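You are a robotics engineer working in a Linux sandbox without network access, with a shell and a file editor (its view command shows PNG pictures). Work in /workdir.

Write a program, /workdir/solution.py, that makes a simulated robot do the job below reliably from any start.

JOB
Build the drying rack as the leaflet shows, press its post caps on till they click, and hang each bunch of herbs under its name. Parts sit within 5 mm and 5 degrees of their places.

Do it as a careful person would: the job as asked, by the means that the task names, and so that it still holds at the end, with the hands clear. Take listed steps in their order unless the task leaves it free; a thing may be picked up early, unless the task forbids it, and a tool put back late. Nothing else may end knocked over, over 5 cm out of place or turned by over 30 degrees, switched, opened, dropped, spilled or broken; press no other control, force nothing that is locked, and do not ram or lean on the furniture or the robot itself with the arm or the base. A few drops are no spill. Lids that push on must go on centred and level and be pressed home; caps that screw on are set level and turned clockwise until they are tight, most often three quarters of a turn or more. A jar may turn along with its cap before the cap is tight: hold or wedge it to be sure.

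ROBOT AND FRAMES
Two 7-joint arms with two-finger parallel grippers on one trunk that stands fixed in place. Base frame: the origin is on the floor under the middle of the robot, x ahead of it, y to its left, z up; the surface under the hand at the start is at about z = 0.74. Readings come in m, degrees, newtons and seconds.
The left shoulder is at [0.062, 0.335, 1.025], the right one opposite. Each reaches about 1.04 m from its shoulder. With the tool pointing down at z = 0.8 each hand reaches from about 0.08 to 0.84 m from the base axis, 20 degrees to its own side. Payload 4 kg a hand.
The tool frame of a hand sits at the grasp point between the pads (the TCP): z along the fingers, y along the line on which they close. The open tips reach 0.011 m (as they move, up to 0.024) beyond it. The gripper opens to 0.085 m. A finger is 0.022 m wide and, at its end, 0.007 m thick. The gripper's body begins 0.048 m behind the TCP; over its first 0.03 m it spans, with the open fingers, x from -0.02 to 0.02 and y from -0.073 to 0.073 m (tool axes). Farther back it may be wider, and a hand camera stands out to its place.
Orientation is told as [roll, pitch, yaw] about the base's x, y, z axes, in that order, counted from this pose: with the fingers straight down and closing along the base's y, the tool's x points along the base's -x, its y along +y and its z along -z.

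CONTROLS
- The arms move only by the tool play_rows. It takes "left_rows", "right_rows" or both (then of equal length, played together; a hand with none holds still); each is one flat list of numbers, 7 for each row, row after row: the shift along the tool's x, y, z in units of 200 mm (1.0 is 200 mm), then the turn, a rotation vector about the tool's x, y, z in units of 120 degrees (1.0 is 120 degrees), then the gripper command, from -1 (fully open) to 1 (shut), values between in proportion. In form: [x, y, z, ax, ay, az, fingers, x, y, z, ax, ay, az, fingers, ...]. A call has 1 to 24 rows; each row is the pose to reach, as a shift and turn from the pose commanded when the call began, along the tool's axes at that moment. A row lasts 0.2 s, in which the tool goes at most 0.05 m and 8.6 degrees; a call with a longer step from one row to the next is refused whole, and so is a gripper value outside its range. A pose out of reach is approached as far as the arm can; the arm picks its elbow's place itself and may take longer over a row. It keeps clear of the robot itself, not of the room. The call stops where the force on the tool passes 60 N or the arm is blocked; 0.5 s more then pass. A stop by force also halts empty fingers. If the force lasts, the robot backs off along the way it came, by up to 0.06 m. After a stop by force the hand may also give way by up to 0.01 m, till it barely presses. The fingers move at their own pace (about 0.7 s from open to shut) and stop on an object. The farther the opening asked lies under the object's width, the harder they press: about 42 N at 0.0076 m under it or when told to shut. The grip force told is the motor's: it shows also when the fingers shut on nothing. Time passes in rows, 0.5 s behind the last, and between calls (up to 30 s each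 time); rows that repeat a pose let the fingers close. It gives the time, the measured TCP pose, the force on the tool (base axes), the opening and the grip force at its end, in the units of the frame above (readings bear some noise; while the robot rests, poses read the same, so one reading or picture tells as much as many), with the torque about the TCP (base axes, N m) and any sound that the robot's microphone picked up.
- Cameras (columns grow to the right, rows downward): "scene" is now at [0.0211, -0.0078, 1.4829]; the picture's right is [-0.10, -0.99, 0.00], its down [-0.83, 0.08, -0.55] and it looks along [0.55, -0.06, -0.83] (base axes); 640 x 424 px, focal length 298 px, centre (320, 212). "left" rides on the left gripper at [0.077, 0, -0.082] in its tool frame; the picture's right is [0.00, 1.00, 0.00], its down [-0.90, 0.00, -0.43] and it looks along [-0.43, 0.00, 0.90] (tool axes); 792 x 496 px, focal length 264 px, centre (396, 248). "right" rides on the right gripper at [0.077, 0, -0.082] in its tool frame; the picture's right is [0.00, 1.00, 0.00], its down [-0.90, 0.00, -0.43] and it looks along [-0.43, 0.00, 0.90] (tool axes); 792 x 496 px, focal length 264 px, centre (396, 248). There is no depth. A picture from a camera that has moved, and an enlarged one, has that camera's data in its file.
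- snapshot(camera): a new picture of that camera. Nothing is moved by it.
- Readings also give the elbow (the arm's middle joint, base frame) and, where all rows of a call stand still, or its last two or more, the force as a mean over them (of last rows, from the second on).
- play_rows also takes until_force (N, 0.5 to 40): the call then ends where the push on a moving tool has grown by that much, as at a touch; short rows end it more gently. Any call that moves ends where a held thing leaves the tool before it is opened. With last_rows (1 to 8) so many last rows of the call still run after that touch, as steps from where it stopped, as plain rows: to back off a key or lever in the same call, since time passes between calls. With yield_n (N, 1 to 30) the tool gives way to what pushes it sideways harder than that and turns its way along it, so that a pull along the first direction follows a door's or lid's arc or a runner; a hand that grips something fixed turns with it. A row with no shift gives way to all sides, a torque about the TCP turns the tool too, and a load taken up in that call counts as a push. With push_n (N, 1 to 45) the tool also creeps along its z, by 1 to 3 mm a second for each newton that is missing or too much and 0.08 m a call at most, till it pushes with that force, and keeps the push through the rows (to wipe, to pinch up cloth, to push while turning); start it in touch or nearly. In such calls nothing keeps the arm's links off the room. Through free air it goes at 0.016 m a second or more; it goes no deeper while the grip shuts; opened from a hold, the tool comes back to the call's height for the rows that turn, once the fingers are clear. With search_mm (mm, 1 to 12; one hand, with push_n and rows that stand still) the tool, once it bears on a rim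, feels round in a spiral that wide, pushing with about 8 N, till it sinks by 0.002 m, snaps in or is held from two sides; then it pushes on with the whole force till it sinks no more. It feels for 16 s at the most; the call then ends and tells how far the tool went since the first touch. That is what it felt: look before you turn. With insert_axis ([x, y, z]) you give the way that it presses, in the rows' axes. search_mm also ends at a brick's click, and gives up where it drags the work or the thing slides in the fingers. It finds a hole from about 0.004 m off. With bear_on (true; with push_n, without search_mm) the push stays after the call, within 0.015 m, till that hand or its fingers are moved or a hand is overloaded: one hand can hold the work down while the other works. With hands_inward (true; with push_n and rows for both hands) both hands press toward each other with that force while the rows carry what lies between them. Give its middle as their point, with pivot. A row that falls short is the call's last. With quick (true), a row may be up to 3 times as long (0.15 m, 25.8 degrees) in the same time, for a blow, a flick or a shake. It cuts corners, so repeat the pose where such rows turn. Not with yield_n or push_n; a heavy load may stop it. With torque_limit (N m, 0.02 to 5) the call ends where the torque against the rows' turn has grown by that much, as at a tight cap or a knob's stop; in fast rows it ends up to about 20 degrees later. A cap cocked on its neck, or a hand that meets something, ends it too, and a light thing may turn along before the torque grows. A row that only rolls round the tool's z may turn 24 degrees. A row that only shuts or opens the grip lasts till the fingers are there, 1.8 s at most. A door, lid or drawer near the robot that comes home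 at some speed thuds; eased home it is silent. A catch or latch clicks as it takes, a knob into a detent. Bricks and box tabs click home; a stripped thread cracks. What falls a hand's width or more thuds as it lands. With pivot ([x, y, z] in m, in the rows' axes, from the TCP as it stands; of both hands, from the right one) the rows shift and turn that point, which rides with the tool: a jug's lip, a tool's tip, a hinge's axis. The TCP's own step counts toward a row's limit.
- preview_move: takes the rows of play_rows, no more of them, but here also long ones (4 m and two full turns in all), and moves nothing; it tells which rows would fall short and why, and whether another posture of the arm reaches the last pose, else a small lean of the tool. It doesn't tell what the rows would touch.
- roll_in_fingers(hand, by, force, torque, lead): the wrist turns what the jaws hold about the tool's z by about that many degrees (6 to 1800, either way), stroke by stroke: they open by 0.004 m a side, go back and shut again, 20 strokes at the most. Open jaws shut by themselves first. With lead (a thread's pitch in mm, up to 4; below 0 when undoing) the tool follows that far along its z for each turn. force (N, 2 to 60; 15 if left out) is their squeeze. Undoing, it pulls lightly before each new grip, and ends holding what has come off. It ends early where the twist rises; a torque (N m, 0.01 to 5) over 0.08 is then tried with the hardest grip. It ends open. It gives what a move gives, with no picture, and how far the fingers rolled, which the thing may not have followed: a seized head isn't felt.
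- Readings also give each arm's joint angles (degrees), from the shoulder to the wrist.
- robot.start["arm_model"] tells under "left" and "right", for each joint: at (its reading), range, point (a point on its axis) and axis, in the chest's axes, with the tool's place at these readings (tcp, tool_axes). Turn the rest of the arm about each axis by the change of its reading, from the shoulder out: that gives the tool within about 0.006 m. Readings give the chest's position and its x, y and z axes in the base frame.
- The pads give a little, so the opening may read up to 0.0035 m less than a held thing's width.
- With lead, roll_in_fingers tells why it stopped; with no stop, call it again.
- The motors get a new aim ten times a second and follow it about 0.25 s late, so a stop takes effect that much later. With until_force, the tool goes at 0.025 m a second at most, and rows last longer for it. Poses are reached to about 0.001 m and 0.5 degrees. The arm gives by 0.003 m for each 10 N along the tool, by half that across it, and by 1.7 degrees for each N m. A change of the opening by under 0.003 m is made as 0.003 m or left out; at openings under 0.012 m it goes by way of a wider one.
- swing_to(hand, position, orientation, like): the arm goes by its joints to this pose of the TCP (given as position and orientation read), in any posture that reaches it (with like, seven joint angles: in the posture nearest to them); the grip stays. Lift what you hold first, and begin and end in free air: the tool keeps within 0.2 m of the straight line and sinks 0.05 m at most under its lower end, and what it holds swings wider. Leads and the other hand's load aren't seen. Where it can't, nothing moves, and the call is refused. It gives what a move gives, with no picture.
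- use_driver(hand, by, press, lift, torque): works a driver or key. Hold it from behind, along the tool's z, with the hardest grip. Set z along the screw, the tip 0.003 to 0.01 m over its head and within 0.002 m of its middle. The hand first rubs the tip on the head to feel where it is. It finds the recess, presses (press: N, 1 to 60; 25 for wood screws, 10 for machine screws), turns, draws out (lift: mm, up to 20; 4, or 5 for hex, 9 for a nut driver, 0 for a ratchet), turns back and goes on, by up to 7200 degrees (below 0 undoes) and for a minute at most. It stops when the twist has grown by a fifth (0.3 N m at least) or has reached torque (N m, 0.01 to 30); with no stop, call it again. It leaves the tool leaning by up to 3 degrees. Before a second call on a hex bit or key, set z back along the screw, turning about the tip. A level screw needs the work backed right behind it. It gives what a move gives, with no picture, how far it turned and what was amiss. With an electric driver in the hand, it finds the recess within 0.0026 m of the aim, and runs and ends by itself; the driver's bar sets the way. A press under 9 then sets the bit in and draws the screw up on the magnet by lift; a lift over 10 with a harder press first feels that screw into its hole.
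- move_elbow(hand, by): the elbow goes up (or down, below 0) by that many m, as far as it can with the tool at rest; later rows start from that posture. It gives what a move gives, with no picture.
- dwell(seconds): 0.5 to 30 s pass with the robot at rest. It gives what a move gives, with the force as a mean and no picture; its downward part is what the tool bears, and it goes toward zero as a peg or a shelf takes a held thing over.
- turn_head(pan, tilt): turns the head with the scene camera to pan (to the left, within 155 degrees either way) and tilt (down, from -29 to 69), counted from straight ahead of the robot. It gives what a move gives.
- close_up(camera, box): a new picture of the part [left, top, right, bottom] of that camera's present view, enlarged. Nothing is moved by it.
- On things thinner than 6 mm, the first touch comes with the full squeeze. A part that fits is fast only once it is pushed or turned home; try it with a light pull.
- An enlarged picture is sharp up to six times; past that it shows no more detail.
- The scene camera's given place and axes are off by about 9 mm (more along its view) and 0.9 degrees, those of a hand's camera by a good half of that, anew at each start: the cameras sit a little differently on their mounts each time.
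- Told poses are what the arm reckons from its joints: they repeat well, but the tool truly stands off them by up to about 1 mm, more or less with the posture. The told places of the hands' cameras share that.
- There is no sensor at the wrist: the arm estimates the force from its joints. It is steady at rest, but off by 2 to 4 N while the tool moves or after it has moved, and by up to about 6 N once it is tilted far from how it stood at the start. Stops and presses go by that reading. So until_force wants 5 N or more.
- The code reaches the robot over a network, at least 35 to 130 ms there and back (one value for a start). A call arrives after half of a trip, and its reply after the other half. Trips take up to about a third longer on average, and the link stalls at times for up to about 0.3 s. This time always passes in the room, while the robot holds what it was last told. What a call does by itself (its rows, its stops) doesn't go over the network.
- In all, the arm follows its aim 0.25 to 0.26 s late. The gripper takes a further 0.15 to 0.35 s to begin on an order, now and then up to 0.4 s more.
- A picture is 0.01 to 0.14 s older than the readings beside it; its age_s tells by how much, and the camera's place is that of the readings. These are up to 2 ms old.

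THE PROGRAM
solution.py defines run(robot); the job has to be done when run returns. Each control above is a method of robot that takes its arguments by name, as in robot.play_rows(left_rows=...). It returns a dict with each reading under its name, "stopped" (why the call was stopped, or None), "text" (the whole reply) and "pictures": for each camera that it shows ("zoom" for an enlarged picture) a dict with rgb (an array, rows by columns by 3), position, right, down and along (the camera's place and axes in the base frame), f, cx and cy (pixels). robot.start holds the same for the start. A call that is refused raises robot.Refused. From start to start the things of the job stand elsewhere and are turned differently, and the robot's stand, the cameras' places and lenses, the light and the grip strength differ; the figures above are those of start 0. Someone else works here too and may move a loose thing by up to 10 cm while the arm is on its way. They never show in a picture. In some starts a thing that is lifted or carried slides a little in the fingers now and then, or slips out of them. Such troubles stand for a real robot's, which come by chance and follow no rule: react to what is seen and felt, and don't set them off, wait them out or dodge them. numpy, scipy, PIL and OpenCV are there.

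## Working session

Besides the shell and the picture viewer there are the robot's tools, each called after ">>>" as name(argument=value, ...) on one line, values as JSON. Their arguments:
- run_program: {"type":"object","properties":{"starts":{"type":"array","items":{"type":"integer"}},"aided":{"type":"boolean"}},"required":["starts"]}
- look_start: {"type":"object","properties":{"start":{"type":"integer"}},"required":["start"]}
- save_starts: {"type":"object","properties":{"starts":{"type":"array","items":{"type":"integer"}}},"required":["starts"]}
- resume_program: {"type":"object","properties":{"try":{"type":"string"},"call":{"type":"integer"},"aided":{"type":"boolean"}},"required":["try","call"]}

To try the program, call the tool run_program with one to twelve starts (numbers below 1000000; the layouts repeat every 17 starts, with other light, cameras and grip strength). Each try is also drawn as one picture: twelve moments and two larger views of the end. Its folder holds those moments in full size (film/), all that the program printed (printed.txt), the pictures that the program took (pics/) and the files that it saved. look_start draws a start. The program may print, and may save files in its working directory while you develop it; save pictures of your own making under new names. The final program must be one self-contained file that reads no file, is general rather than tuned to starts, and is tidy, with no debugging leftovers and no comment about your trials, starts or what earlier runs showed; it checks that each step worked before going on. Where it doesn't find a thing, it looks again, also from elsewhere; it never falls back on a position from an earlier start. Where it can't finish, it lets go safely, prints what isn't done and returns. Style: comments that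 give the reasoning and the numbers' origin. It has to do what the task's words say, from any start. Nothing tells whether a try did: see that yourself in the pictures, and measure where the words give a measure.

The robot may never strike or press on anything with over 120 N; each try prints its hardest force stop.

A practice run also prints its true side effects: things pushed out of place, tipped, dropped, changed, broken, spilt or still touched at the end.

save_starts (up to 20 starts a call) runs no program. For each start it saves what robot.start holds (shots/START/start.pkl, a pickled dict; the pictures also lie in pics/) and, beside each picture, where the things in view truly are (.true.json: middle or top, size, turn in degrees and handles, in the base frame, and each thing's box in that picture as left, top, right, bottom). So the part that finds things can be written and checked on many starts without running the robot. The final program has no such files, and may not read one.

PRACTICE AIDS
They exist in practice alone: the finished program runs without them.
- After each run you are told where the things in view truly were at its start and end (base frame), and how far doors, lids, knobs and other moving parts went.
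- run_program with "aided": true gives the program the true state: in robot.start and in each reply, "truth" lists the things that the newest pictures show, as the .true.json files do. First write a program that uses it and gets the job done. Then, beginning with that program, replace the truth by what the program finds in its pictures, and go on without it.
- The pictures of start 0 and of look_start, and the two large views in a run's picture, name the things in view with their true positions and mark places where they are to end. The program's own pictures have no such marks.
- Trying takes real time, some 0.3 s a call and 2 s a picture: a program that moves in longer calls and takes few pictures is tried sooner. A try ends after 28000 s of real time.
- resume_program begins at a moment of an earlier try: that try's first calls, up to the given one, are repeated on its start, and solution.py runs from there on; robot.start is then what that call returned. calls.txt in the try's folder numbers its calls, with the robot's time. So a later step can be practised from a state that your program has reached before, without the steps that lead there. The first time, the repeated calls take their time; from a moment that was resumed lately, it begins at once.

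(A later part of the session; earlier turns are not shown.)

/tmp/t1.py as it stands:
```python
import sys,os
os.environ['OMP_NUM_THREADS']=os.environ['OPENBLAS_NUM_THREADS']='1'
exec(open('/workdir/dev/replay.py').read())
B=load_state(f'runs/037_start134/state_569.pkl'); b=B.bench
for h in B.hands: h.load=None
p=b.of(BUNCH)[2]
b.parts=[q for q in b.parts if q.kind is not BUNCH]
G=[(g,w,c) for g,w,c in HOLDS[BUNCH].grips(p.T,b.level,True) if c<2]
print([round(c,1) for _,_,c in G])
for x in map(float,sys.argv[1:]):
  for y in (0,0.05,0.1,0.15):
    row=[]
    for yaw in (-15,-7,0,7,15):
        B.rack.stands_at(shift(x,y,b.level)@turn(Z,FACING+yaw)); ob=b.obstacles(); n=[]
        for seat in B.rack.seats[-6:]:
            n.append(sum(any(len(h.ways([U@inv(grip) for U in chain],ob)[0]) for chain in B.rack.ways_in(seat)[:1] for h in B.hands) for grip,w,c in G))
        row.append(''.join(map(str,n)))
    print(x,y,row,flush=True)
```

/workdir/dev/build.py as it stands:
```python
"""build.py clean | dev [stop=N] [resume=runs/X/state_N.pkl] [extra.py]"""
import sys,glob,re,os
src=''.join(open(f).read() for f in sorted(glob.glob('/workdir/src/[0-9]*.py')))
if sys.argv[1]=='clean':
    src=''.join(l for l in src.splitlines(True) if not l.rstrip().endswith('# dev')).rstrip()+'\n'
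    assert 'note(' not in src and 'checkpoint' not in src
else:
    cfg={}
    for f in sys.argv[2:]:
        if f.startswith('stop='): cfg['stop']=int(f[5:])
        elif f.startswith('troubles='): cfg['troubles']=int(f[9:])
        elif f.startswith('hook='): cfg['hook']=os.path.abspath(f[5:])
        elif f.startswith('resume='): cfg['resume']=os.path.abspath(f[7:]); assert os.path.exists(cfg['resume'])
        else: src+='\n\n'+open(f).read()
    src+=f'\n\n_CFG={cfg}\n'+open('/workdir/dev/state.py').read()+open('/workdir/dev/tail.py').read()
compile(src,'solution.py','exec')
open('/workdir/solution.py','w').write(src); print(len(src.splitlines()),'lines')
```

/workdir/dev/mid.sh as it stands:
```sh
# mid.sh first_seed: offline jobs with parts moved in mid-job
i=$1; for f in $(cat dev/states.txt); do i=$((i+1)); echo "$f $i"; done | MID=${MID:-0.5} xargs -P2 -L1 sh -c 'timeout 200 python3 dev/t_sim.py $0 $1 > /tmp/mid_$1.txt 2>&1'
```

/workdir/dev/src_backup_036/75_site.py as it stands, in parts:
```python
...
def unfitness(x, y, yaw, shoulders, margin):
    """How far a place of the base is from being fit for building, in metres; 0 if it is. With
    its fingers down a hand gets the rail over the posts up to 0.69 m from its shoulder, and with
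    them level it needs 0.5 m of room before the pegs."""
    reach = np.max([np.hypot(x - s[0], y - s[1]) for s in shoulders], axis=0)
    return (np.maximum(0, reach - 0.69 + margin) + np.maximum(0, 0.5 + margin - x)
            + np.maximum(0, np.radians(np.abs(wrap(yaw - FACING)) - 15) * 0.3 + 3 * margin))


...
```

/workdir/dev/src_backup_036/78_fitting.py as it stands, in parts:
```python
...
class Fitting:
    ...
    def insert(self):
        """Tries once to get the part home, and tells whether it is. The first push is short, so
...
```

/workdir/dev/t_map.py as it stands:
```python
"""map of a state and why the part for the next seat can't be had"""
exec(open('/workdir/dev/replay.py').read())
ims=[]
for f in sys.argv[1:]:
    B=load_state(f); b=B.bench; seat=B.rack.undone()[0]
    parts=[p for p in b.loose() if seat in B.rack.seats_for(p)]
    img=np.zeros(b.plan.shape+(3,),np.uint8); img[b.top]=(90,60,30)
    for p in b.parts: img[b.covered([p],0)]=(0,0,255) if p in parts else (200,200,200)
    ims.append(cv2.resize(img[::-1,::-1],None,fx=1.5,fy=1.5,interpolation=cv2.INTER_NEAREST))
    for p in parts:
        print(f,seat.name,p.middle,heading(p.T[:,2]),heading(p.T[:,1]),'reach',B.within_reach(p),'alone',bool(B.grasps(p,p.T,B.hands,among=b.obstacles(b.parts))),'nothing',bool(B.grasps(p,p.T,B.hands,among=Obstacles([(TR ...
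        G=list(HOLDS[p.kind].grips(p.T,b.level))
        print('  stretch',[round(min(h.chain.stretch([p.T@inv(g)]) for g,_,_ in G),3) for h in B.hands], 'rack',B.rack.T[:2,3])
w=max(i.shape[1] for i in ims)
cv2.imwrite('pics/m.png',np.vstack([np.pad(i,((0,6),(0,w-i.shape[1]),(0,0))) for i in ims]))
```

```bash
cd /workdir; sed -i 's/ways_in(seat)\[:1\]/ways_in(seat)[1:]/' /tmp/t1.py; (timeout 550 python3 /tmp/t1.py 0.51 0.55 > /tmp/a.txt &  timeout 550 python3 /tmp/t1.py 0.53 0.57 > /tmp/b.txt; wait); cat /tmp/a.txt /tmp/b.txt
```

```text
[np.float64(0.9), np.float64(0.4), np.float64(0.0), np.float64(0.0), np.float64(0.3), np.float64(0.8)]
0.51 0 ['442100', '210000', '000000', '000012', '001244']
0.51 0.05 ['144200', '431000', '210000', '000011', '001125']
0.51 0.1 ['002310', '043100', '321000', '100011', '001123']
0.51 0.15 ['000141', '001210', '023100', '421011', '101122']
0.55 0 ['555532', '553322', '333333', '223355', '224555']
0.55 0.05 ['555532', '555322', '543333', '223355', '224555']
0.55 0.1 ['144452', '455522', '555333', '533355', '224555']
0.55 0.15 ['112444', '115552', '255533', '555355', '534555']
[np.float64(0.9), np.float64(0.4), np.float64(0.0), np.float64(0.0), np.float64(0.3), np.float64(0.8)]
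0.53 0 ['455211', '522111', '111111', '111225', '112554']
0.53 0.05 ['344411', '553111', '521111', '111222', '112255']
0.53 0.1 ['114431', '145211', '452111', '311222', '112244']
0.53 0.15 ['000133', '003521', '144311', '452222', '212245']
0.57 0 ['665554', '555555', '555555', '555555', '455566']
0.57 0.05 ['665554', '555555', '555555', '555555', '455566']
0.57 0.1 ['665555', '555555', '555555', '555555', '455566']
0.57 0.15 ['445545', '255455', '455555', '555555', '555566']
```

```bash
cd /workdir; cat > /tmp/e.py <<'E'
import sys
sys.path.insert(0,'/workdir/dev'); from ed import sub, cut
sub('75_site.py','it needs 0.5 m of room before the pegs."""','its arm has room between the robot and the pegs from x = 0.55 m on."""')
sub('75_site.py','np.maximum(0, 0.5 + margin - x)','np.maximum(0, 0.55 + margin - x)')
E
python3 /tmp/e.py; python3 dev/build.py dev troubles=12; rm -f /tmp/mid_*; ls runs/037_start134/state_* | head -3; ls runs/037_start134/ | grep state | sed 's/state_//;s/.pkl//' | sort -n | head -3; timeout 570 bash dev/mid.sh 400; grep -h '==' /tmp/mid_4*.txt | cut -c1-150; grep -c 'ease out' /tmp/mid_4*.txt | tr '\n' ' '
```

```text
2826 lines
runs/037_start134/state_0.pkl
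runs/037_start134/state_109.pkl
runs/037_start134/state_133.pkl
0
50
63
== runs/023_start34/state_59.pkl 401 OK 34 s
== runs/025_start52/state_29.pkl 402 OK 44 s
== runs/023_start36/state_76.pkl 403 OK 43 s
== runs/019_start3/state_64.pkl 404 OK 41 s
== runs/025_start55/state_55.pkl 405 OK 71 s
== runs/023_start39/state_49.pkl 406 FAIL  at the bunch for peg 5 45 s
== runs/023_start40/state_29.pkl 407 OK 37 s
== runs/025_start58/state_51.pkl 408 OK 32 s
== runs/023_start42/state_28.pkl 409 OK 29 s
== runs/025_start60/state_44.pkl 410 OK 24 s
== runs/025_start61/state_49.pkl 411 OK 32 s
== runs/025_start62/state_59.pkl 412 OK 26 s
== runs/025_start63/state_32.pkl 413 OK 73 s
== runs/023_start47/state_48.pkl 414 OK 49 s
== runs/025_start48/state_48.pkl 415 OK 40 s
== runs/020_start32/state_62.pkl 416 OK 35 s
== runs/023_start50/state_47.pkl 417 OK 51 s
/tmp/mid_401.txt:0 /tmp/mid_402.txt:0 /tmp/mid_403.txt:0 /tmp/mid_404.txt:0 /tmp/mid_405.txt:0 /tmp/mid_406.txt:0 /tmp/mid_407.txt:0 /tmp/mid_408.txt:0 /tmp/mid_409.txt:0 /tmp/mid_410.txt:0 /tmp/mid_411.txt:0 /tmp/mid_412.txt:0 /tmp/mid_413.txt:0 /tmp/mid_414.txt:0 /tmp/mid_415.txt:0 /tmp/mid_416.txt:0 /tmp/mid_417.txt:0 
```

```bash
cd /workdir; cat /tmp/mid_406.txt | cut -c1-150 | tail -14; python3 dev/t_map.py /tmp/fail_406.pkl; grep -h TROUBLE /tmp/mid_4*.txt | sort | uniq -c; timeout 200 python3 dev/t_sim.py runs/037_start134/state_50.pkl | head -30
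```

```text
   moved bunch to [ 0.52 -0.2 ]
     (strained) right [  56.94   60.29  -10.75  115.76  123.34  102.49 -171.18]
     (strained) right [  54.66   60.26   -9.17  113.17  126.52   99.43 -169.68]
     (strained) right [  57.71   62.81  -11.21  115.85  122.37  104.5  -173.13]
     (strained) right [  30.13   48.05  -17.96  106.65   60.89   96.03 -113.21]
   moved bunch to [ 0.8 -0.1]
   TROUBLE no hand can get at the bunch for peg 5
   TROUBLE no hand can get at the bunch for peg 5
   TROUBLE no hand can get at the bunch for peg 5
   TROUBLE no hand can get at the bunch for peg 5
   TROUBLE no hand can get at the bunch for peg 5
   TROUBLE no hand can get at the bunch for peg 5
   TROUBLE no hand can get at the bunch for peg 5
   TROUBLE no hand can get at the bunch for peg 5
/tmp/fail_406.pkl the bunch for peg 5 [ 0.8  -0.1   0.75] -1.993852712131798 117.07307289343375 reach False alone True nothing True
  stretch [np.float64(0.916), np.float64(0.791)] rack [0.64 0.03]
      8    TROUBLE no hand can get at the bunch for peg 5
== runs/037_start134/state_50.pkl CRASH Traceback (most recent call last):
  File "/workdir/dev/t_sim.py", line 87, in <module>
    try: B.work(); B.stand_down(); res='OK'
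         ~~~~~~^^
  File "/workdir/src/80_build.py", line 293, in work
    self.advance()
    ~~~~~~~~~~~~^^
  File "/workdir/src/80_build.py", line 244, in advance
    self.recover()
    ~~~~~~~~~~~~^^
  File "/workdir/src/70_handling.py", line 120, in recover
    bench.search(views[-3:], tumbled=True)
    ~~~~~~~~~~~~^^^^^^^^^^^^^^^^^^^^^^^^^^
  File "/workdir/src/60_bench.py", line 119, in search
    things = self.things(views)
  File "/workdir/src/60_bench.py", line 111, in things
    things = colours(views, self.plan.points(self.level + 0.01), standing, "things").reshape(self.plan.shape)
             ~~~~~~~^^^^^^^^^^^^^^^^^^^^^^^^^^^^^^^^^^^^^^^^^^^^^^^^^^^^^^^^^^^^^^^^
  File "/workdir/src/35_find.py", line 34, in colours
    tones(view)
    ~~~~~^^^^^^
  File "/workdir/src/35_find.py", line 11, in tones
    if view.tones is None:
       ^^^^^^^^^^
AttributeError: 'Camera' object has no attribute 'tones'
 0 s
   
```

```bash
cd /workdir; cat dev/t_why.py | head -40; python3 dev/t_why.py /tmp/fail_406.pkl 2>&1 | tail -30 | cut -c1-200
```

```text
exec(open('/workdir/dev/replay.py').read())
B=load_state(sys.argv[1]); b=B.bench; seat=B.rack.undone()[0]
p=[p for p in b.loose() if seat in B.rack.seats_for(p)][0]
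ob=b.obstacles([p]); furn=b.obstacles(b.parts)
for g,w,c in HOLDS[p.kind].grips(p.T,b.level):
    gr=Grasp(None,g,w,w+0.006,0); ap=gr.approach(p.T)
    balls=placed(hand_balls(gr.opening),straight(ap,0.01))
    print(ap[1][:3,2],ap[1][:3,0],'gap',round(ob.gap(balls).min()*1e3),'furn',round(furn.gap(balls).min()*1e3),[(round(h.chain.stretch(ap),2),len(h.ways(ap,ob)[0]),len(h.ways(ap,furn)[0])) for h in B.hands])
[ 0.71 -0.02 -0.71] [-0.71  0.02 -0.71] gap -45 furn 11 [(np.float64(0.92), 0, 10), (np.float64(0.79), 0, 10)]
[ 0.61 -0.02 -0.79] [-0.79  0.03 -0.61] gap -52 furn 11 [(np.float64(0.95), 0, 10), (np.float64(0.83), 0, 10)]
[ 0.5  -0.02 -0.87] [-0.87  0.03 -0.5 ] gap -44 furn 11 [(np.float64(0.99), 0, 10), (np.float64(0.87), 0, 10)]
[ 0.38 -0.01 -0.92] [-0.92  0.03 -0.38] gap -24 furn 10 [(np.float64(1.04), 0, 0), (np.float64(0.92), 0, 10)]
[ 0.26 -0.01 -0.97] [-0.97  0.03 -0.26] gap -2 furn 10 [(np.float64(1.08), 0, 0), (np.float64(0.97), 0, 10)]
[ 0.13 -0.   -0.99] [-0.99  0.03 -0.13] gap 10 furn 10 [(np.float64(1.13), 0, 0), (np.float64(1.03), 0, 0)]
[ 0. -0. -1.] [-1.    0.03 -0.  ] gap 11 furn 11 [(np.float64(1.19), 0, 0), (np.float64(1.09), 0, 0)]
[-0.13  0.   -0.99] [-0.99  0.03  0.13] gap 10 furn 10 [(np.float64(1.26), 0, 0), (np.float64(1.16), 0, 0)]
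[-0.26  0.01 -0.97] [-0.97  0.03  0.26] gap 10 furn 10 [(np.float64(1.32), 0, 0), (np.float64(1.23), 0, 0)]
[-0.38  0.01 -0.92] [-0.92  0.03  0.38] gap 10 furn 10 [(np.float64(1.38), 0, 0), (np.float64(1.29), 0, 0)]
[-0.5   0.02 -0.87] [-0.87  0.03  0.5 ] gap 11 furn 11 [(np.float64(1.44), 0, 0), (np.float64(1.35), 0, 0)]
[-0.61  0.02 -0.79] [-0.79  0.03  0.61] gap -23 furn -23 [(np.float64(1.49), 0, 0), (np.float64(1.4), 0, 0)]
[-0.71  0.02 -0.71] [-0.71  0.02  0.71] gap -52 furn -52 [(np.float64(1.54), 0, 0), (np.float64(1.46), 0, 0)]
[-0.71  0.02 -0.71] [ 0.71 -0.02 -0.71] gap -52 furn -52 [(np.float64(1.54), 0, 0), (np.float64(1.46), 0, 0)]
[-0.61  0.02 -0.79] [ 0.79 -0.03 -0.61] gap -33 furn -33 [(np.float64(1.49), 0, 0), (np.float64(1.4), 0, 0)]
[-0.5   0.02 -0.87] [ 0.87 -0.03 -0.5 ] gap -19 furn -19 [(np.float64(1.44), 0, 0), (np.float64(1.35), 0, 0)]
[-0.38  0.01 -0.92] [ 0.92 -0.03 -0.38] gap -2 furn -2 [(np.float64(1.38), 0, 0), (np.float64(1.29), 0, 0)]
[-0.26  0.01 -0.97] [ 0.97 -0.03 -0.26] gap 10 furn 10 [(np.float64(1.32), 0, 0), (np.float64(1.23), 0, 0)]
[-0.13  0.   -0.99] [ 0.99 -0.03 -0.13] gap 10 furn 10 [(np.float64(1.26), 0, 0), (np.float64(1.16), 0, 0)]
[-0.  0. -1.] [ 1.   -0.03 -0.  ] gap 11 furn 11 [(np.float64(1.19), 0, 0), (np.float64(1.09), 0, 0)]
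[ 0.13 -0.   -0.99] [ 0.99 -0.03  0.13] gap 10 furn 10 [(np.float64(1.13), 0, 0), (np.float64(1.03), 0, 0)]
[ 0.26 -0.01 -0.97] [ 0.97 -0.03  0.26] gap 10 furn 10 [(np.float64(1.08), 0, 0), (np.float64(0.97), 0, 10)]
[ 0.38 -0.01 -0.92] [ 0.92 -0.03  0.38] gap -5 furn 10 [(np.float64(1.04), 0, 0), (np.float64(0.92), 0, 10)]
[ 0.5  -0.02 -0.87] [ 0.87 -0.03  0.5 ] gap -44 furn 11 [(np.float64(0.99), 0, 10), (np.float64(0.87), 0, 10)]
[ 0.61 -0.02 -0.79] [ 0.79 -0.03  0.61] gap -52 furn 11 [(np.float64(0.95), 0, 10), (np.float64(0.83), 0, 10)]
[ 0.71 -0.02 -0.71] [ 0.71 -0.02  0.71] gap -45 furn 11 [(np.float64(0.92), 0, 10), (np.float64(0.79), 0, 10)]
```

View /workdir/pics/m.png

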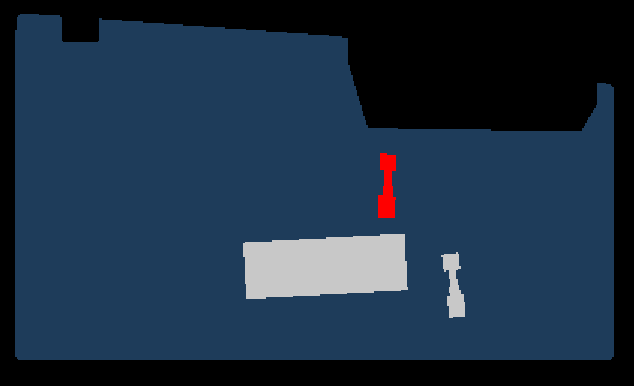

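```bash
cd /workdir; python3 dev/build.py dev troubles=12
```

```text
2826 lines
```

>>> run_program(starts=[144,145,146,147,148,149,150,151,152,153,154,155])

```text
start 144: the program ran to its end; ended at 1302 s after 673 calls; force stops 0; side effects: none; picture: runs/038_start144/film.png
truly, at the start (base frame, m): rack base middle [0.577, 0.044, 0.757], turned -96.0 degrees; rack post middle [0.295, 0.066, 0.75], turned 99.0 degrees; drying screen middle [0.524, 0.283, 0.748], turned -1.0 degrees; wooden key middle [0.329, -0.485, 0.746], turned -154.0 degrees; wooden key middle [0.272, -0.163, 0.746], turned 53.0 degrees; rack post middle [0.353, 0.05, 0.75], turned 90.0 degrees; drying screen middle [0.458, 0.449, 0.748], turned -2.0 degrees; wooden key middle [0.383, -0.415, 0.746], turned -101.0 degrees; wooden key middle [0.565, -0.378, 0.746], turned -110.0 degrees; lavender bunch middle [0.582, -0.219, 0.752], turned -85.0 degrees; marigold bunch middle [0.386, -0.161, 0.752], turned -90.0 degrees; mint bunch middle [0.565, -0.283, 0.752], turned -80.0 degrees; rose bunch middle [0.376, -0.287, 0.752], turned -79.0 degrees; chamomile bunch middle [0.549, -0.166, 0.752], turned -91.0 degrees; cornflower bunch middle [0.385, -0.219, 0.752], turned -90.0 degrees; peg rail middle [0.428, 0.034, 0.749], turned -93.0 degrees
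truly, at the end (base frame, m): rack base middle [0.577, 0.044, 0.757], turned -96.0 degrees; rack post middle [0.564, -0.09, 0.879], turned 85.0 degrees; drying screen middle [0.576, 0.045, 0.852], turned -96.0 degrees; wooden key middle [0.585, 0.179, 0.838], turned -96.0 degrees; wooden key middle [0.559, -0.09, 0.796], turned -96.0 degrees; rack post middle [0.59, 0.178, 0.879], turned 84.0 degrees; drying screen middle [0.576, 0.045, 0.81], turned -96.0 degrees; wooden key middle [0.559, -0.09, 0.838], turned -95.0 degrees; wooden key middle [0.585, 0.179, 0.796], turned -96.0 degrees; lavender bunch middle [0.558, 0.144, 0.94], turned -96.0 degrees; marigold bunch middle [0.554, 0.105, 0.94], turned -96.0 degrees; mint bunch middle [0.551, 0.066, 0.94], turned -95.0 degrees; rose bunch middle [0.547, 0.028, 0.94], turned -96.0 degrees; chamomile bunch middle [0.543, -0.011, 0.94], turned -95.0 degrees; cornflower bunch middle [0.539, -0.05, 0.94], turned -96.0 degrees; peg rail middle [0.558, 0.046, 0.994], turned -96.0 degrees
The rack is built and the herbs are hung.
real 1824 cpu 283 calls 673 {'t': 1302.0, 'pics': 243, 'base': 0, 'troubles': 1}

start 145: the program ran to its end; ended at 1366 s after 692 calls; force stops 0; side effects: none; picture: runs/038_start145/film.png
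truly, at the start (base frame, m): rack base middle [0.711, 0.079, 0.757], turned -3.0 degrees; rack post middle [0.341, 0.03, 0.75], turned 87.0 degrees; drying screen middle [0.47, 0.237, 0.748], turned -4.0 degrees; wooden key middle [0.517, -0.452, 0.746], turned 164.0 degrees; wooden key middle [0.365, -0.48, 0.746], turned 140.0 degrees; rack post middle [0.391, 0.006, 0.75], turned 88.0 degrees; drying screen middle [0.483, 0.356, 0.748], turned 0.0 degrees; wooden key middle [0.363, -0.411, 0.746], turned -98.0 degrees; wooden key middle [0.618, -0.415, 0.746], turned -70.0 degrees; lavender bunch middle [0.568, -0.263, 0.752], turned -90.0 degrees; marigold bunch middle [0.445, -0.193, 0.752], turned -89.0 degrees; mint bunch middle [0.571, -0.337, 0.752], turned -91.0 degrees; rose bunch middle [0.384, -0.341, 0.752], turned -98.0 degrees; chamomile bunch middle [0.601, -0.183, 0.752], turned -109.0 degrees; cornflower bunch middle [0.404, -0.261, 0.752], turned -100.0 degrees; peg rail middle [0.483, 0.013, 0.749], turned -91.0 degrees
truly, at the end (base frame, m): rack base middle [0.641, 0.008, 0.757], turned -82.0 degrees; rack post middle [0.659, -0.126, 0.879], turned 98.0 degrees; drying screen middle [0.641, 0.009, 0.852], turned -83.0 degrees; wooden key middle [0.618, 0.141, 0.796], turned -82.0 degrees; wooden key middle [0.655, -0.127, 0.796], turned -82.0 degrees; rack post middle [0.623, 0.142, 0.879], turned 98.0 degrees; drying screen middle [0.642, 0.008, 0.81], turned -82.0 degrees; wooden key middle [0.655, -0.127, 0.838], turned -82.0 degrees; wooden key middle [0.618, 0.141, 0.838], turned -82.0 degrees; lavender bunch middle [0.6, 0.101, 0.94], turned -82.0 degrees; marigold bunch middle [0.605, 0.062, 0.94], turned -82.0 degrees; mint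 bunch middle [0.611, 0.024, 0.94], turned -82.0 degrees; rose bunch middle [0.616, -0.015, 0.94], turned -82.0 degrees; chamomile bunch middle [0.621, -0.053, 0.94], turned -83.0 degrees; cornflower bunch middle [0.627, -0.092, 0.94], turned -82.0 degrees; peg rail middle [0.623, 0.006, 0.994], turned -82.0 degrees
The rack is built and the herbs are hung.
real 1852 cpu 279 calls 692 {'t': 1366.2, 'pics': 249, 'base': 0, 'troubles': 3}

start 146: the program ran to its end; ended at 1407 s after 705 calls; force stops 0; side effects: none; picture: runs/038_start146/film.png
truly, at the start (base frame, m): rack base middle [0.705, -0.02, 0.757], turned 166.0 degrees; rack post middle [0.339, -0.08, 0.75], turned 94.0 degrees; drying screen middle [0.478, 0.17, 0.748], turned 5.0 degrees; wooden key middle [0.39, -0.575, 0.746], turned 140.0 degrees; wooden key middle [0.362, -0.451, 0.746], turned -45.0 degrees; rack post middle [0.391, -0.038, 0.75], turned 93.0 degrees; drying screen middle [0.525, 0.305, 0.748], turned -2.0 degrees; wooden key middle [0.599, -0.481, 0.746], turned -96.0 degrees; wooden key middle [0.492, -0.499, 0.746], turned 34.0 degrees; lavender bunch middle [0.603, -0.326, 0.752], turned -80.0 degrees; marigold bunch middle [0.415, -0.262, 0.752], turned -102.0 degrees; mint bunch middle [0.67, -0.413, 0.752], turned -76.0 degrees; rose bunch middle [0.488, -0.389, 0.752], turned -92.0 degrees; chamomile bunch middle [0.599, -0.248, 0.752], turned -88.0 degrees; cornflower bunch middle [0.416, -0.332, 0.752], turned -83.0 degrees; peg rail middle [0.582, -0.159, 0.749], turned 0.0 degrees
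truly, at the end (base frame, m): rack base middle [0.645, -0.012, 0.757], turned -100.0 degrees; rack post middle [0.622, -0.145, 0.879], turned 81.0 degrees; drying screen middle [0.646, -0.012, 0.81], turned -99.0 degrees; wooden key middle [0.662, 0.122, 0.796], turned -100.0 degrees; wooden key middle [0.618, -0.145, 0.838], turned -99.0 degrees; rack post middle [0.667, 0.121, 0.879], turned 80.0 degrees; drying screen middle [0.645, -0.012, 0.852], turned -99.0 degrees; wooden key middle [0.618, -0.144, 0.796], turned -100.0 degrees; wooden key middle [0.662, 0.122, 0.838], turned -98.0 degrees; lavender bunch middle [0.633, 0.088, 0.94], turned -100.0 degrees; marigold bunch middle [0.627, 0.05, 0.94], turned -100.0 degrees; mint bunch middle [0.62, 0.011, 0.94], turned -100.0 degrees; rose bunch middle [0.613, -0.027, 0.94], turned -100.0 degrees; chamomile bunch middle [0.607, -0.066, 0.94], turned -100.0 degrees; cornflower bunch middle [0.6, -0.104, 0.94], turned -99.0 degrees; peg rail middle [0.626, -0.01, 0.994], turned -100.0 degrees
The rack is built and the herbs are hung.
real 1944 cpu 318 calls 705 {'t': 1406.9, 'pics': 263, 'base': 0, 'troubles': 1}

start 147: the program ran to its end; ended at 1480 s after 736 calls; force stops 0; side effects: none; picture: runs/038_start147/film.png
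truly, at the start (base frame, m): rack base middle [0.734, -0.001, 0.757], turned -14.0 degrees; rack post middle [0.361, -0.019, 0.75], turned 92.0 degrees; drying screen middle [0.484, 0.183, 0.748], turned 2.0 degrees; wooden key middle [0.355, -0.547, 0.746], turned 40.0 degrees; wooden key middle [0.561, -0.563, 0.746], turned -30.0 degrees; rack post middle [0.403, -0.05, 0.75], turned 90.0 degrees; drying screen middle [0.504, 0.307, 0.748], turned -1.0 degrees; wooden key middle [0.634, -0.52, 0.746], turned -176.0 degrees; wooden key middle [0.456, -0.519, 0.746], turned 134.0 degrees; lavender bunch middle [0.637, -0.328, 0.752], turned -90.0 degrees; marigold bunch middle [0.425, -0.25, 0.752], turned -91.0 degrees; mint bunch middle [0.644, -0.419, 0.752], turned -85.0 degrees; rose bunch middle [0.439, -0.371, 0.752], turned -89.0 degrees; chamomile bunch middle [0.657, -0.199, 0.752], turned -122.0 degrees; cornflower bunch middle [0.423, -0.314, 0.752], turned -88.0 degrees; peg rail middle [0.492, -0.041, 0.749], turned 80.0 degrees
truly, at the end (base frame, m): rack base middle [0.637, 0.027, 0.757], turned -83.0 degrees; rack post middle [0.653, -0.107, 0.879], turned 97.0 degrees; drying screen middle [0.638, 0.028, 0.81], turned -83.0 degrees; wooden key middle [0.617, 0.16, 0.838], turned -83.0 degrees; wooden key middle [0.649, -0.108, 0.838], turned -83.0 degrees; rack post middle [0.621, 0.161, 0.879], turned -83.0 degrees; drying screen middle [0.638, 0.027, 0.852], turned 97.0 degrees; wooden key middle [0.617, 0.16, 0.796], turned -83.0 degrees; wooden key middle [0.649, -0.108, 0.796], turned -83.0 degrees; lavender bunch middle [0.598, 0.121, 0.94], turned -83.0 degrees; marigold bunch middle [0.602, 0.082, 0.94], turned -83.0 degrees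; mint bunch middle [0.607, 0.043, 0.94], turned -83.0 degrees; rose bunch middle [0.611, 0.004, 0.94], turned -83.0 degrees; chamomile bunch middle [0.617, -0.034, 0.94], turned -83.0 degrees; cornflower bunch middle [0.62, -0.073, 0.94], turned -83.0 degrees; peg rail middle [0.618, 0.025, 0.994], turned -83.0 degrees
The rack is built and the herbs are hung.
real 2009 cpu 316 calls 736 {'t': 1480.0, 'pics': 265, 'base': 0, 'troubles': 7}

start 148: the program ran to its end; ended at 1929 s after 1008 calls; force stops 0; side effects: none; picture: runs/038_start148/film.png
truly, at the start (base frame, m): rack base middle [0.774, 0.092, 0.757], turned -88.0 degrees; rack post middle [0.498, 0.105, 0.75], turned 82.0 degrees; drying screen middle [0.666, 0.349, 0.748], turned 0.0 degrees; wooden key middle [0.631, -0.373, 0.746], turned -143.0 degrees; wooden key middle [0.705, -0.352, 0.746], turned -5.0 degrees; rack post middle [0.553, 0.1, 0.75], turned 90.0 degrees; drying screen middle [0.655, 0.459, 0.748], turned 0.0 degrees; wooden key middle [0.567, -0.407, 0.746], turned 175.0 degrees; wooden key middle [0.597, -0.295, 0.746], turned 109.0 degrees; lavender bunch middle [0.743, -0.178, 0.752], turned -83.0 degrees; marigold bunch middle [0.575, -0.111, 0.752], turned -97.0 degrees; mint bunch middle [0.79, -0.244, 0.752], turned -95.0 degrees; rose bunch middle [0.586, -0.23, 0.752], turned -91.0 degrees; chamomile bunch middle [0.724, -0.119, 0.752], turned -92.0 degrees; cornflower bunch middle [0.579, -0.171, 0.752], turned -87.0 degrees; peg rail middle [0.636, 0.105, 0.749], turned -80.0 degrees
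truly, at the end (base frame, m): rack base middle [0.591, 0.091, 0.757], turned -98.0 degrees; rack post middle [0.571, -0.043, 0.879], turned 82.0 degrees; drying screen middle [0.59, 0.091, 0.81], turned -98.0 degrees; wooden key middle [0.566, -0.042, 0.796], turned -99.0 degrees; wooden key middle [0.606, 0.225, 0.838], turned -98.0 degrees; rack post middle [0.61, 0.224, 0.879], turned 82.0 degrees; drying screen middle [0.59, 0.092, 0.852], turned -98.0 degrees; wooden key middle [0.606, 0.225, 0.796], turned -99.0 degrees; wooden key middle [0.566, -0.042, 0.838], turned -98.0 degrees; lavender bunch middle [0.576, 0.192, 0.94], turned -99.0 degrees; marigold bunch middle [0.57, 0.153, 0.94], turned -99.0 degrees; mint bunch middle [0.565, 0.115, 0.94], turned -99.0 degrees; rose bunch middle [0.559, 0.076, 0.94], turned -99.0 degrees; chamomile bunch middle [0.553, 0.038, 0.94], turned -99.0 degrees; cornflower bunch middle [0.547, -0.001, 0.94], turned -99.0 degrees; peg rail middle [0.572, 0.094, 0.994], turned -99.0 degrees
The rack is built and the herbs are hung.
real 2569 cpu 464 calls 1008 {'t': 1928.6, 'pics': 348, 'base': 0, 'troubles': 3}

start 149: the program ran to its end; ended at 1375 s after 695 calls; force stops 0; side effects: none; picture: runs/038_start149/film.png
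truly, at the start (base frame, m): rack base middle [0.693, 0.032, 0.757], turned -91.0 degrees; rack post middle [0.452, 0.041, 0.75], turned 92.0 degrees; drying screen middle [0.608, 0.284, 0.748], turned 6.0 degrees; wooden key middle [0.438, -0.294, 0.746], turned 7.0 degrees; wooden key middle [0.793, -0.114, 0.746], turned 174.0 degrees; rack post middle [0.503, 0.065, 0.75], turned 90.0 degrees; drying screen middle [0.573, 0.449, 0.748], turned -6.0 degrees; wooden key middle [0.473, -0.432, 0.746], turned 133.0 degrees; wooden key middle [0.778, -0.439, 0.746], turned 116.0 degrees; lavender bunch middle [0.703, -0.214, 0.752], turned -94.0 degrees; marigold bunch middle [0.52, -0.144, 0.752], turned -86.0 degrees; mint bunch middle [0.737, -0.293, 0.752], turned -75.0 degrees; rose bunch middle [0.569, -0.338, 0.752], turned -105.0 degrees; chamomile bunch middle [0.686, -0.16, 0.752], turned -90.0 degrees; cornflower bunch middle [0.553, -0.259, 0.752], turned -92.0 degrees; peg rail middle [0.569, 0.049, 0.749], turned -94.0 degrees
truly, at the end (base frame, m): rack base middle [0.631, 0.031, 0.757], turned -86.0 degrees; rack post middle [0.64, -0.104, 0.879], turned 94.0 degrees; drying screen middle [0.631, 0.031, 0.852], turned 94.0 degrees; wooden key middle [0.636, -0.105, 0.796], turned -86.0 degrees; wooden key middle [0.636, -0.105, 0.838], turned -85.0 degrees; rack post middle [0.622, 0.166, 0.879], turned 94.0 degrees; drying screen middle [0.631, 0.032, 0.81], turned -86.0 degrees; wooden key middle [0.617, 0.166, 0.796], turned -86.0 degrees; wooden key middle [0.617, 0.165, 0.838], turned -86.0 degrees; lavender bunch middle [0.596, 0.126, 0.94], turned -86.0 degrees; marigold bunch middle [0.598, 0.087, 0.94], turned -86.0 degrees; mint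 bunch middle [0.601, 0.049, 0.94], turned -86.0 degrees; rose bunch middle [0.604, 0.01, 0.94], turned -86.0 degrees; chamomile bunch middle [0.606, -0.029, 0.94], turned -86.0 degrees; cornflower bunch middle [0.609, -0.068, 0.94], turned -86.0 degrees; peg rail middle [0.612, 0.03, 0.994], turned -86.0 degrees
The rack is built and the herbs are hung.
real 1962 cpu 292 calls 695 {'t': 1375.4, 'pics': 253, 'base': 0}

start 150: the program ran to its end; ended at 1391 s after 682 calls; force stops 0; side effects: none; picture: runs/038_start150/film.png
truly, at the start (base frame, m): rack base middle [0.712, 0.048, 0.757], turned -101.0 degrees; rack post middle [0.455, 0.029, 0.75], turned 90.0 degrees; drying screen middle [0.63, 0.298, 0.748], turned 1.0 degrees; wooden key middle [0.601, -0.343, 0.746], turned -82.0 degrees; wooden key middle [0.765, -0.377, 0.746], turned -155.0 degrees; rack post middle [0.499, 0.034, 0.75], turned 89.0 degrees; drying screen middle [0.69, 0.429, 0.748], turned -2.0 degrees; wooden key middle [0.749, -0.479, 0.746], turned -118.0 degrees; wooden key middle [0.502, -0.405, 0.746], turned -57.0 degrees; lavender bunch middle [0.665, -0.218, 0.752], turned -88.0 degrees; marigold bunch middle [0.504, -0.149, 0.752], turned -91.0 degrees; mint bunch middle [0.666, -0.282, 0.752], turned -100.0 degrees; rose bunch middle [0.52, -0.285, 0.752], turned -89.0 degrees; chamomile bunch middle [0.695, -0.159, 0.752], turned -96.0 degrees; cornflower bunch middle [0.482, -0.213, 0.752], turned -101.0 degrees; peg rail middle [0.573, 0.051, 0.749], turned -88.0 degrees
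truly, at the end (base frame, m): rack base middle [0.617, 0.049, 0.757], turned -97.0 degrees; rack post middle [0.601, -0.085, 0.879], turned 83.0 degrees; drying screen middle [0.618, 0.05, 0.81], turned -97.0 degrees; wooden key middle [0.628, 0.184, 0.838], turned -95.0 degrees; wooden key middle [0.627, 0.184, 0.796], turned -97.0 degrees; rack post middle [0.633, 0.183, 0.879], turned 83.0 degrees; drying screen middle [0.618, 0.05, 0.852], turned -97.0 degrees; wooden key middle [0.596, -0.084, 0.796], turned -97.0 degrees; wooden key middle [0.597, -0.084, 0.838], turned -97.0 degrees; lavender bunch middle [0.6, 0.149, 0.94], turned -97.0 degrees; marigold bunch middle [0.596, 0.11, 0.94], turned -97.0 degrees; mint bunch middle [0.592, 0.072, 0.94], turned -97.0 degrees; rose bunch middle [0.587, 0.033, 0.94], turned -97.0 degrees; chamomile bunch middle [0.584, -0.006, 0.94], turned -97.0 degrees; cornflower bunch middle [0.578, -0.044, 0.94], turned -96.0 degrees; peg rail middle [0.598, 0.051, 0.994], turned -97.0 degrees
The rack is built and the herbs are hung.
real 1942 cpu 309 calls 682 {'t': 1390.6, 'pics': 248, 'base': 0, 'troubles': 2}

start 151: the program ran to its end; ended at 1651 s after 731 calls; force stops 0; side effects: none; picture: runs/038_start151/film.png
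truly, at the start (base frame, m): rack base middle [0.72, 0.071, 0.757], turned -169.0 degrees; rack post middle [0.345, 0.042, 0.75], turned 82.0 degrees; drying screen middle [0.489, 0.29, 0.748], turned 4.0 degrees; wooden key middle [0.392, -0.401, 0.746], turned -177.0 degrees; wooden key middle [0.701, -0.196, 0.746], turned -139.0 degrees; rack post middle [0.403, 0.05, 0.75], turned 90.0 degrees; drying screen middle [0.505, 0.409, 0.748], turned 0.0 degrees; wooden key middle [0.448, -0.397, 0.746], turned -166.0 degrees; wooden key middle [0.465, -0.481, 0.746], turned -85.0 degrees; lavender bunch middle [0.584, -0.215, 0.752], turned -84.0 degrees; marigold bunch middle [0.401, -0.164, 0.752], turned -80.0 degrees; mint bunch middle [0.615, -0.325, 0.752], turned -115.0 degrees; rose bunch middle [0.432, -0.284, 0.752], turned -89.0 degrees; chamomile bunch middle [0.634, -0.103, 0.752], turned -82.0 degrees; cornflower bunch middle [0.422, -0.228, 0.752], turned -93.0 degrees; peg rail middle [0.481, 0.064, 0.749], turned -87.0 degrees
truly, at the end (base frame, m): rack base middle [0.598, 0.08, 0.757], turned -94.0 degrees; rack post middle [0.607, 0.215, 0.879], turned -94.0 degrees; drying screen middle [0.489, 0.29, 0.748], turned 4.0 degrees; wooden key middle [0.392, -0.401, 0.746], turned -177.0 degrees; wooden key middle [0.701, -0.196, 0.746], turned -139.0 degrees; rack post middle [0.395, 0.09, 0.75], turned -89.0 degrees; drying screen middle [0.505, 0.409, 0.748], turned 0.0 degrees; wooden key middle [0.448, -0.397, 0.746], turned -166.0 degrees; wooden key middle [0.465, -0.481, 0.746], turned -85.0 degrees; lavender bunch middle [0.584, -0.215, 0.752], turned -84.0 degrees; marigold bunch middle [0.401, -0.164, 0.752], turned -80.0 degrees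; mint bunch middle [0.615, -0.325, 0.752], turned -115.0 degrees; rose bunch middle [0.432, -0.284, 0.752], turned -89.0 degrees; chamomile bunch middle [0.634, -0.103, 0.752], turned -83.0 degrees; cornflower bunch middle [0.422, -0.228, 0.752], turned -93.0 degrees; peg rail middle [0.468, 0.063, 0.749], turned -87.0 degrees
Gave up: the right post won't go home. Not done: the right post, the lower left key, the lower right key, the lower screen, the upper left key, the upper right key, the upper screen, the rail, the left cap, the right cap, the bunch for peg 1, the bunch for peg 2, the bunch for peg 3, the bunch for peg 4, the bunch for peg 5, the bunch for peg 6.
real 2370 cpu 328 calls 731 {'t': 1651.3, 'pics': 305, 'base': 0, 'troubles': 9}

start 152: the program ran to its end; ended at 1447 s after 732 calls; force stops 0; side effects: none; picture: runs/038_start152/film.png
truly, at the start (base frame, m): rack base middle [0.849, -0.039, 0.757], turned -166.0 degrees; rack post middle [0.431, -0.09, 0.75], turned 91.0 degrees; drying screen middle [0.584, 0.196, 0.748], turned 1.0 degrees; wooden key middle [0.463, -0.477, 0.746], turned 129.0 degrees; wooden key middle [0.582, -0.586, 0.746], turned 14.0 degrees; rack post middle [0.482, -0.094, 0.75], turned 92.0 degrees; drying screen middle [0.605, 0.309, 0.748], turned 0.0 degrees; wooden key middle [0.596, -0.45, 0.746], turned -140.0 degrees; wooden key middle [0.708, -0.529, 0.746], turned 141.0 degrees; lavender bunch middle [0.708, -0.323, 0.752], turned -84.0 degrees; marigold bunch middle [0.522, -0.272, 0.752], turned -88.0 degrees; mint bunch middle [0.722, -0.431, 0.752], turned -92.0 degrees; rose bunch middle [0.562, -0.374, 0.752], turned -93.0 degrees; chamomile bunch middle [0.667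, -0.261, 0.752], turned -91.0 degrees; cornflower bunch middle [0.521, -0.322, 0.752], turned -90.0 degrees; peg rail middle [0.606, -0.032, 0.749], turned -85.0 degrees
truly, at the end (base frame, m): rack base middle [0.635, -0.029, 0.757], turned -96.0 degrees; rack post middle [0.62, -0.164, 0.879], turned 84.0 degrees; drying screen middle [0.635, -0.029, 0.81], turned -97.0 degrees; wooden key middle [0.615, -0.163, 0.796], turned -97.0 degrees; wooden key middle [0.615, -0.163, 0.838], turned -97.0 degrees; rack post middle [0.65, 0.105, 0.879], turned 84.0 degrees; drying screen middle [0.636, -0.03, 0.852], turned -96.0 degrees; wooden key middle [0.646, 0.105, 0.796], turned -97.0 degrees; wooden key middle [0.645, 0.106, 0.838], turned -97.0 degrees; lavender bunch middle [0.617, 0.07, 0.94], turned -96.0 degrees; marigold bunch middle [0.613, 0.031, 0.94], turned -96.0 degrees; mint bunch middle [0.609, -0.008, 0.94], turned -96.0 degrees; rose bunch middle [0.605, -0.046, 0.94], turned -97.0 degrees; chamomile bunch middle [0.6, -0.085, 0.94], turned -97.0 degrees; cornflower bunch middle [0.596, -0.124, 0.94], turned -97.0 degrees; peg rail middle [0.616, -0.028, 0.994], turned -96.0 degrees
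The rack is built and the herbs are hung.
real 2011 cpu 310 calls 732 {'t': 1447.3, 'pics': 267, 'base': 0, 'troubles': 1}

start 153: the program ran to its end; ended at 1294 s after 661 calls; force stops 0; side effects: none; picture: runs/038_start153/film.png
truly, at the start (base frame, m): rack base middle [0.608, -0.067, 0.757], turned -91.0 degrees; rack post middle [0.352, -0.06, 0.75], turned 87.0 degrees; drying screen middle [0.541, 0.175, 0.748], turned 5.0 degrees; wooden key middle [0.467, -0.579, 0.746], turned 83.0 degrees; wooden key middle [0.61, -0.456, 0.746], turned -162.0 degrees; rack post middle [0.412, -0.048, 0.75], turned 91.0 degrees; drying screen middle [0.652, 0.336, 0.748], turned 2.0 degrees; wooden key middle [0.394, -0.484, 0.746], turned -128.0 degrees; wooden key middle [0.472, -0.478, 0.746], turned 12.0 degrees; lavender bunch middle [0.569, -0.331, 0.752], turned -89.0 degrees; marigold bunch middle [0.441, -0.266, 0.752], turned -86.0 degrees; mint bunch middle [0.568, -0.383, 0.752], turned -92.0 degrees; rose bunch middle [0.385, -0.387, 0.752], turned -83.0 degrees; chamomile bunch middle [0.585, -0.272, 0.752], turned -96.0 degrees; cornflower bunch middle [0.417, -0.327, 0.752], turned -86.0 degrees; peg rail middle [0.485, -0.069, 0.749], turned -96.0 degrees
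truly, at the end (base frame, m): rack base middle [0.637, -0.044, 0.757], turned -93.0 degrees; rack post middle [0.629, -0.178, 0.879], turned 87.0 degrees; drying screen middle [0.637, -0.044, 0.852], turned 87.0 degrees; wooden key middle [0.64, 0.092, 0.838], turned -93.0 degrees; wooden key middle [0.64, 0.091, 0.796], turned -93.0 degrees; rack post middle [0.644, 0.091, 0.879], turned 87.0 degrees; drying screen middle [0.637, -0.044, 0.81], turned -93.0 degrees; wooden key middle [0.625, -0.178, 0.838], turned -93.0 degrees; wooden key middle [0.625, -0.178, 0.796], turned -93.0 degrees; lavender bunch middle [0.613, 0.055, 0.94], turned -93.0 degrees; marigold bunch middle [0.611, 0.016, 0.94], turned -93.0 degrees; mint bunch middle [0.609, -0.023, 0.94], turned -93.0 degrees; rose bunch middle [0.607, -0.062, 0.94], turned -93.0 degrees; chamomile bunch middle [0.604, -0.101, 0.94], turned -92.0 degrees; cornflower bunch middle [0.603, -0.14, 0.94], turned -93.0 degrees; peg rail middle [0.618, -0.043, 0.994], turned -93.0 degrees
The rack is built and the herbs are hung.
real 1870 cpu 285 calls 661 {'t': 1293.5, 'pics': 246, 'base': 0, 'troubles': 2}

start 154: the program ran to its end; ended at 1237 s after 641 calls; force stops 0; side effects: none; picture: runs/038_start154/film.png
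truly, at the start (base frame, m): rack base middle [0.574, -0.055, 0.757], turned -98.0 degrees; rack post middle [0.28, -0.065, 0.75], turned 92.0 degrees; drying screen middle [0.418, 0.188, 0.748], turned 0.0 degrees; wooden key middle [0.343, -0.523, 0.746], turned -57.0 degrees; wooden key middle [0.601, -0.583, 0.746], turned -46.0 degrees; rack post middle [0.339, -0.03, 0.75], turned 83.0 degrees; drying screen middle [0.453, 0.351, 0.748], turned -3.0 degrees; wooden key middle [0.527, -0.503, 0.746], turned 166.0 degrees; wooden key middle [0.647, -0.468, 0.746], turned -157.0 degrees; lavender bunch middle [0.532, -0.322, 0.752], turned -84.0 degrees; marigold bunch middle [0.354, -0.268, 0.752], turned -88.0 degrees; mint bunch middle [0.553, -0.396, 0.752], turned -87.0 degrees; rose bunch middle [0.374, -0.429, 0.752], turned -57.0 degrees; chamomile bunch middle [0.495, -0.258, 0.752], turned -93.0 degrees; cornflower bunch middle [0.34, -0.337, 0.752], turned -92.0 degrees; peg rail middle [0.424, -0.048, 0.749], turned -94.0 degrees
truly, at the end (base frame, m): rack base middle [0.574, -0.055, 0.757], turned -98.0 degrees; rack post middle [0.555, -0.188, 0.879], turned 82.0 degrees; drying screen middle [0.575, -0.054, 0.81], turned -98.0 degrees; wooden key middle [0.55, -0.187, 0.838], turned -98.0 degrees; wooden key middle [0.589, 0.08, 0.838], turned -98.0 degrees; rack post middle [0.593, 0.079, 0.879], turned -98.0 degrees; drying screen middle [0.573, -0.056, 0.852], turned -98.0 degrees; wooden key middle [0.589, 0.08, 0.796], turned -98.0 degrees; wooden key middle [0.551, -0.188, 0.796], turned -98.0 degrees; lavender bunch middle [0.559, 0.046, 0.94], turned -98.0 degrees; marigold bunch middle [0.554, 0.008, 0.94], turned -99.0 degrees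; mint bunch middle [0.549, -0.031, 0.94], turned -98.0 degrees; rose bunch middle [0.544, -0.07, 0.94], turned -98.0 degrees; chamomile bunch middle [0.538, -0.108, 0.94], turned -97.0 degrees; cornflower bunch middle [0.533, -0.147, 0.94], turned -98.0 degrees; peg rail middle [0.556, -0.052, 0.994], turned -98.0 degrees
The rack is built and the herbs are hung.
real 1813 cpu 293 calls 641 {'t': 1237.4, 'pics': 240, 'base': 0}

start 155: the program ran to its end; ended at 1373 s after 707 calls; force stops 0; side effects: none; picture: runs/038_start155/film.png
truly, at the start (base frame, m): rack base middle [0.672, 0.048, 0.757], turned -90.0 degrees; rack post middle [0.382, 0.009, 0.75], turned 90.0 degrees; drying screen middle [0.532, 0.289, 0.748], turned 2.0 degrees; wooden key middle [0.752, -0.463, 0.746], turned 46.0 degrees; wooden key middle [0.623, -0.397, 0.746], turned -63.0 degrees; rack post middle [0.456, 0.082, 0.75], turned 90.0 degrees; drying screen middle [0.55, 0.408, 0.748], turned -1.0 degrees; wooden key middle [0.512, -0.456, 0.746], turned -27.0 degrees; wooden key middle [0.444, -0.369, 0.746], turned -5.0 degrees; lavender bunch middle [0.624, -0.222, 0.752], turned -86.0 degrees; marigold bunch middle [0.458, -0.167, 0.752], turned -87.0 degrees; mint bunch middle [0.67, -0.298, 0.752], turned -69.0 degrees; rose bunch middle [0.476, -0.297, 0.752], turned -95.0 degrees; chamomile bunch middle [0.625, -0.156, 0.752], turned -91.0 degrees; cornflower bunch middle [0.469, -0.224, 0.752], turned -88.0 degrees; peg rail middle [0.54, 0.031, 0.749], turned -96.0 degrees
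truly, at the end (base frame, m): rack base middle [0.623, 0.039, 0.757], turned -91.0 degrees; rack post middle [0.62, -0.096, 0.879], turned 89.0 degrees; drying screen middle [0.624, 0.039, 0.81], turned -91.0 degrees; wooden key middle [0.616, -0.096, 0.838], turned -92.0 degrees; wooden key middle [0.621, 0.175, 0.838], turned -91.0 degrees; rack post middle [0.626, 0.174, 0.879], turned 89.0 degrees; drying screen middle [0.624, 0.04, 0.852], turned 89.0 degrees; wooden key middle [0.616, -0.096, 0.796], turned -91.0 degrees; wooden key middle [0.621, 0.174, 0.796], turned -91.0 degrees; lavender bunch middle [0.596, 0.138, 0.94], turned -91.0 degrees; marigold bunch middle [0.596, 0.099, 0.94], turned -91.0 degrees; mint bunch middle [0.595, 0.06, 0.94], turned -91.0 degrees; rose bunch middle [0.595, 0.021, 0.94], turned -92.0 degrees; chamomile bunch middle [0.594, -0.018, 0.94], turned -92.0 degrees; cornflower bunch middle [0.593, -0.057, 0.94], turned -91.0 degrees; peg rail middle [0.604, 0.04, 0.994], turned -91.0 degrees
The rack is built and the herbs are hung.
real 1981 cpu 315 calls 707 {'t': 1373.3, 'pics': 257, 'base': 0, 'troubles': 1}
```

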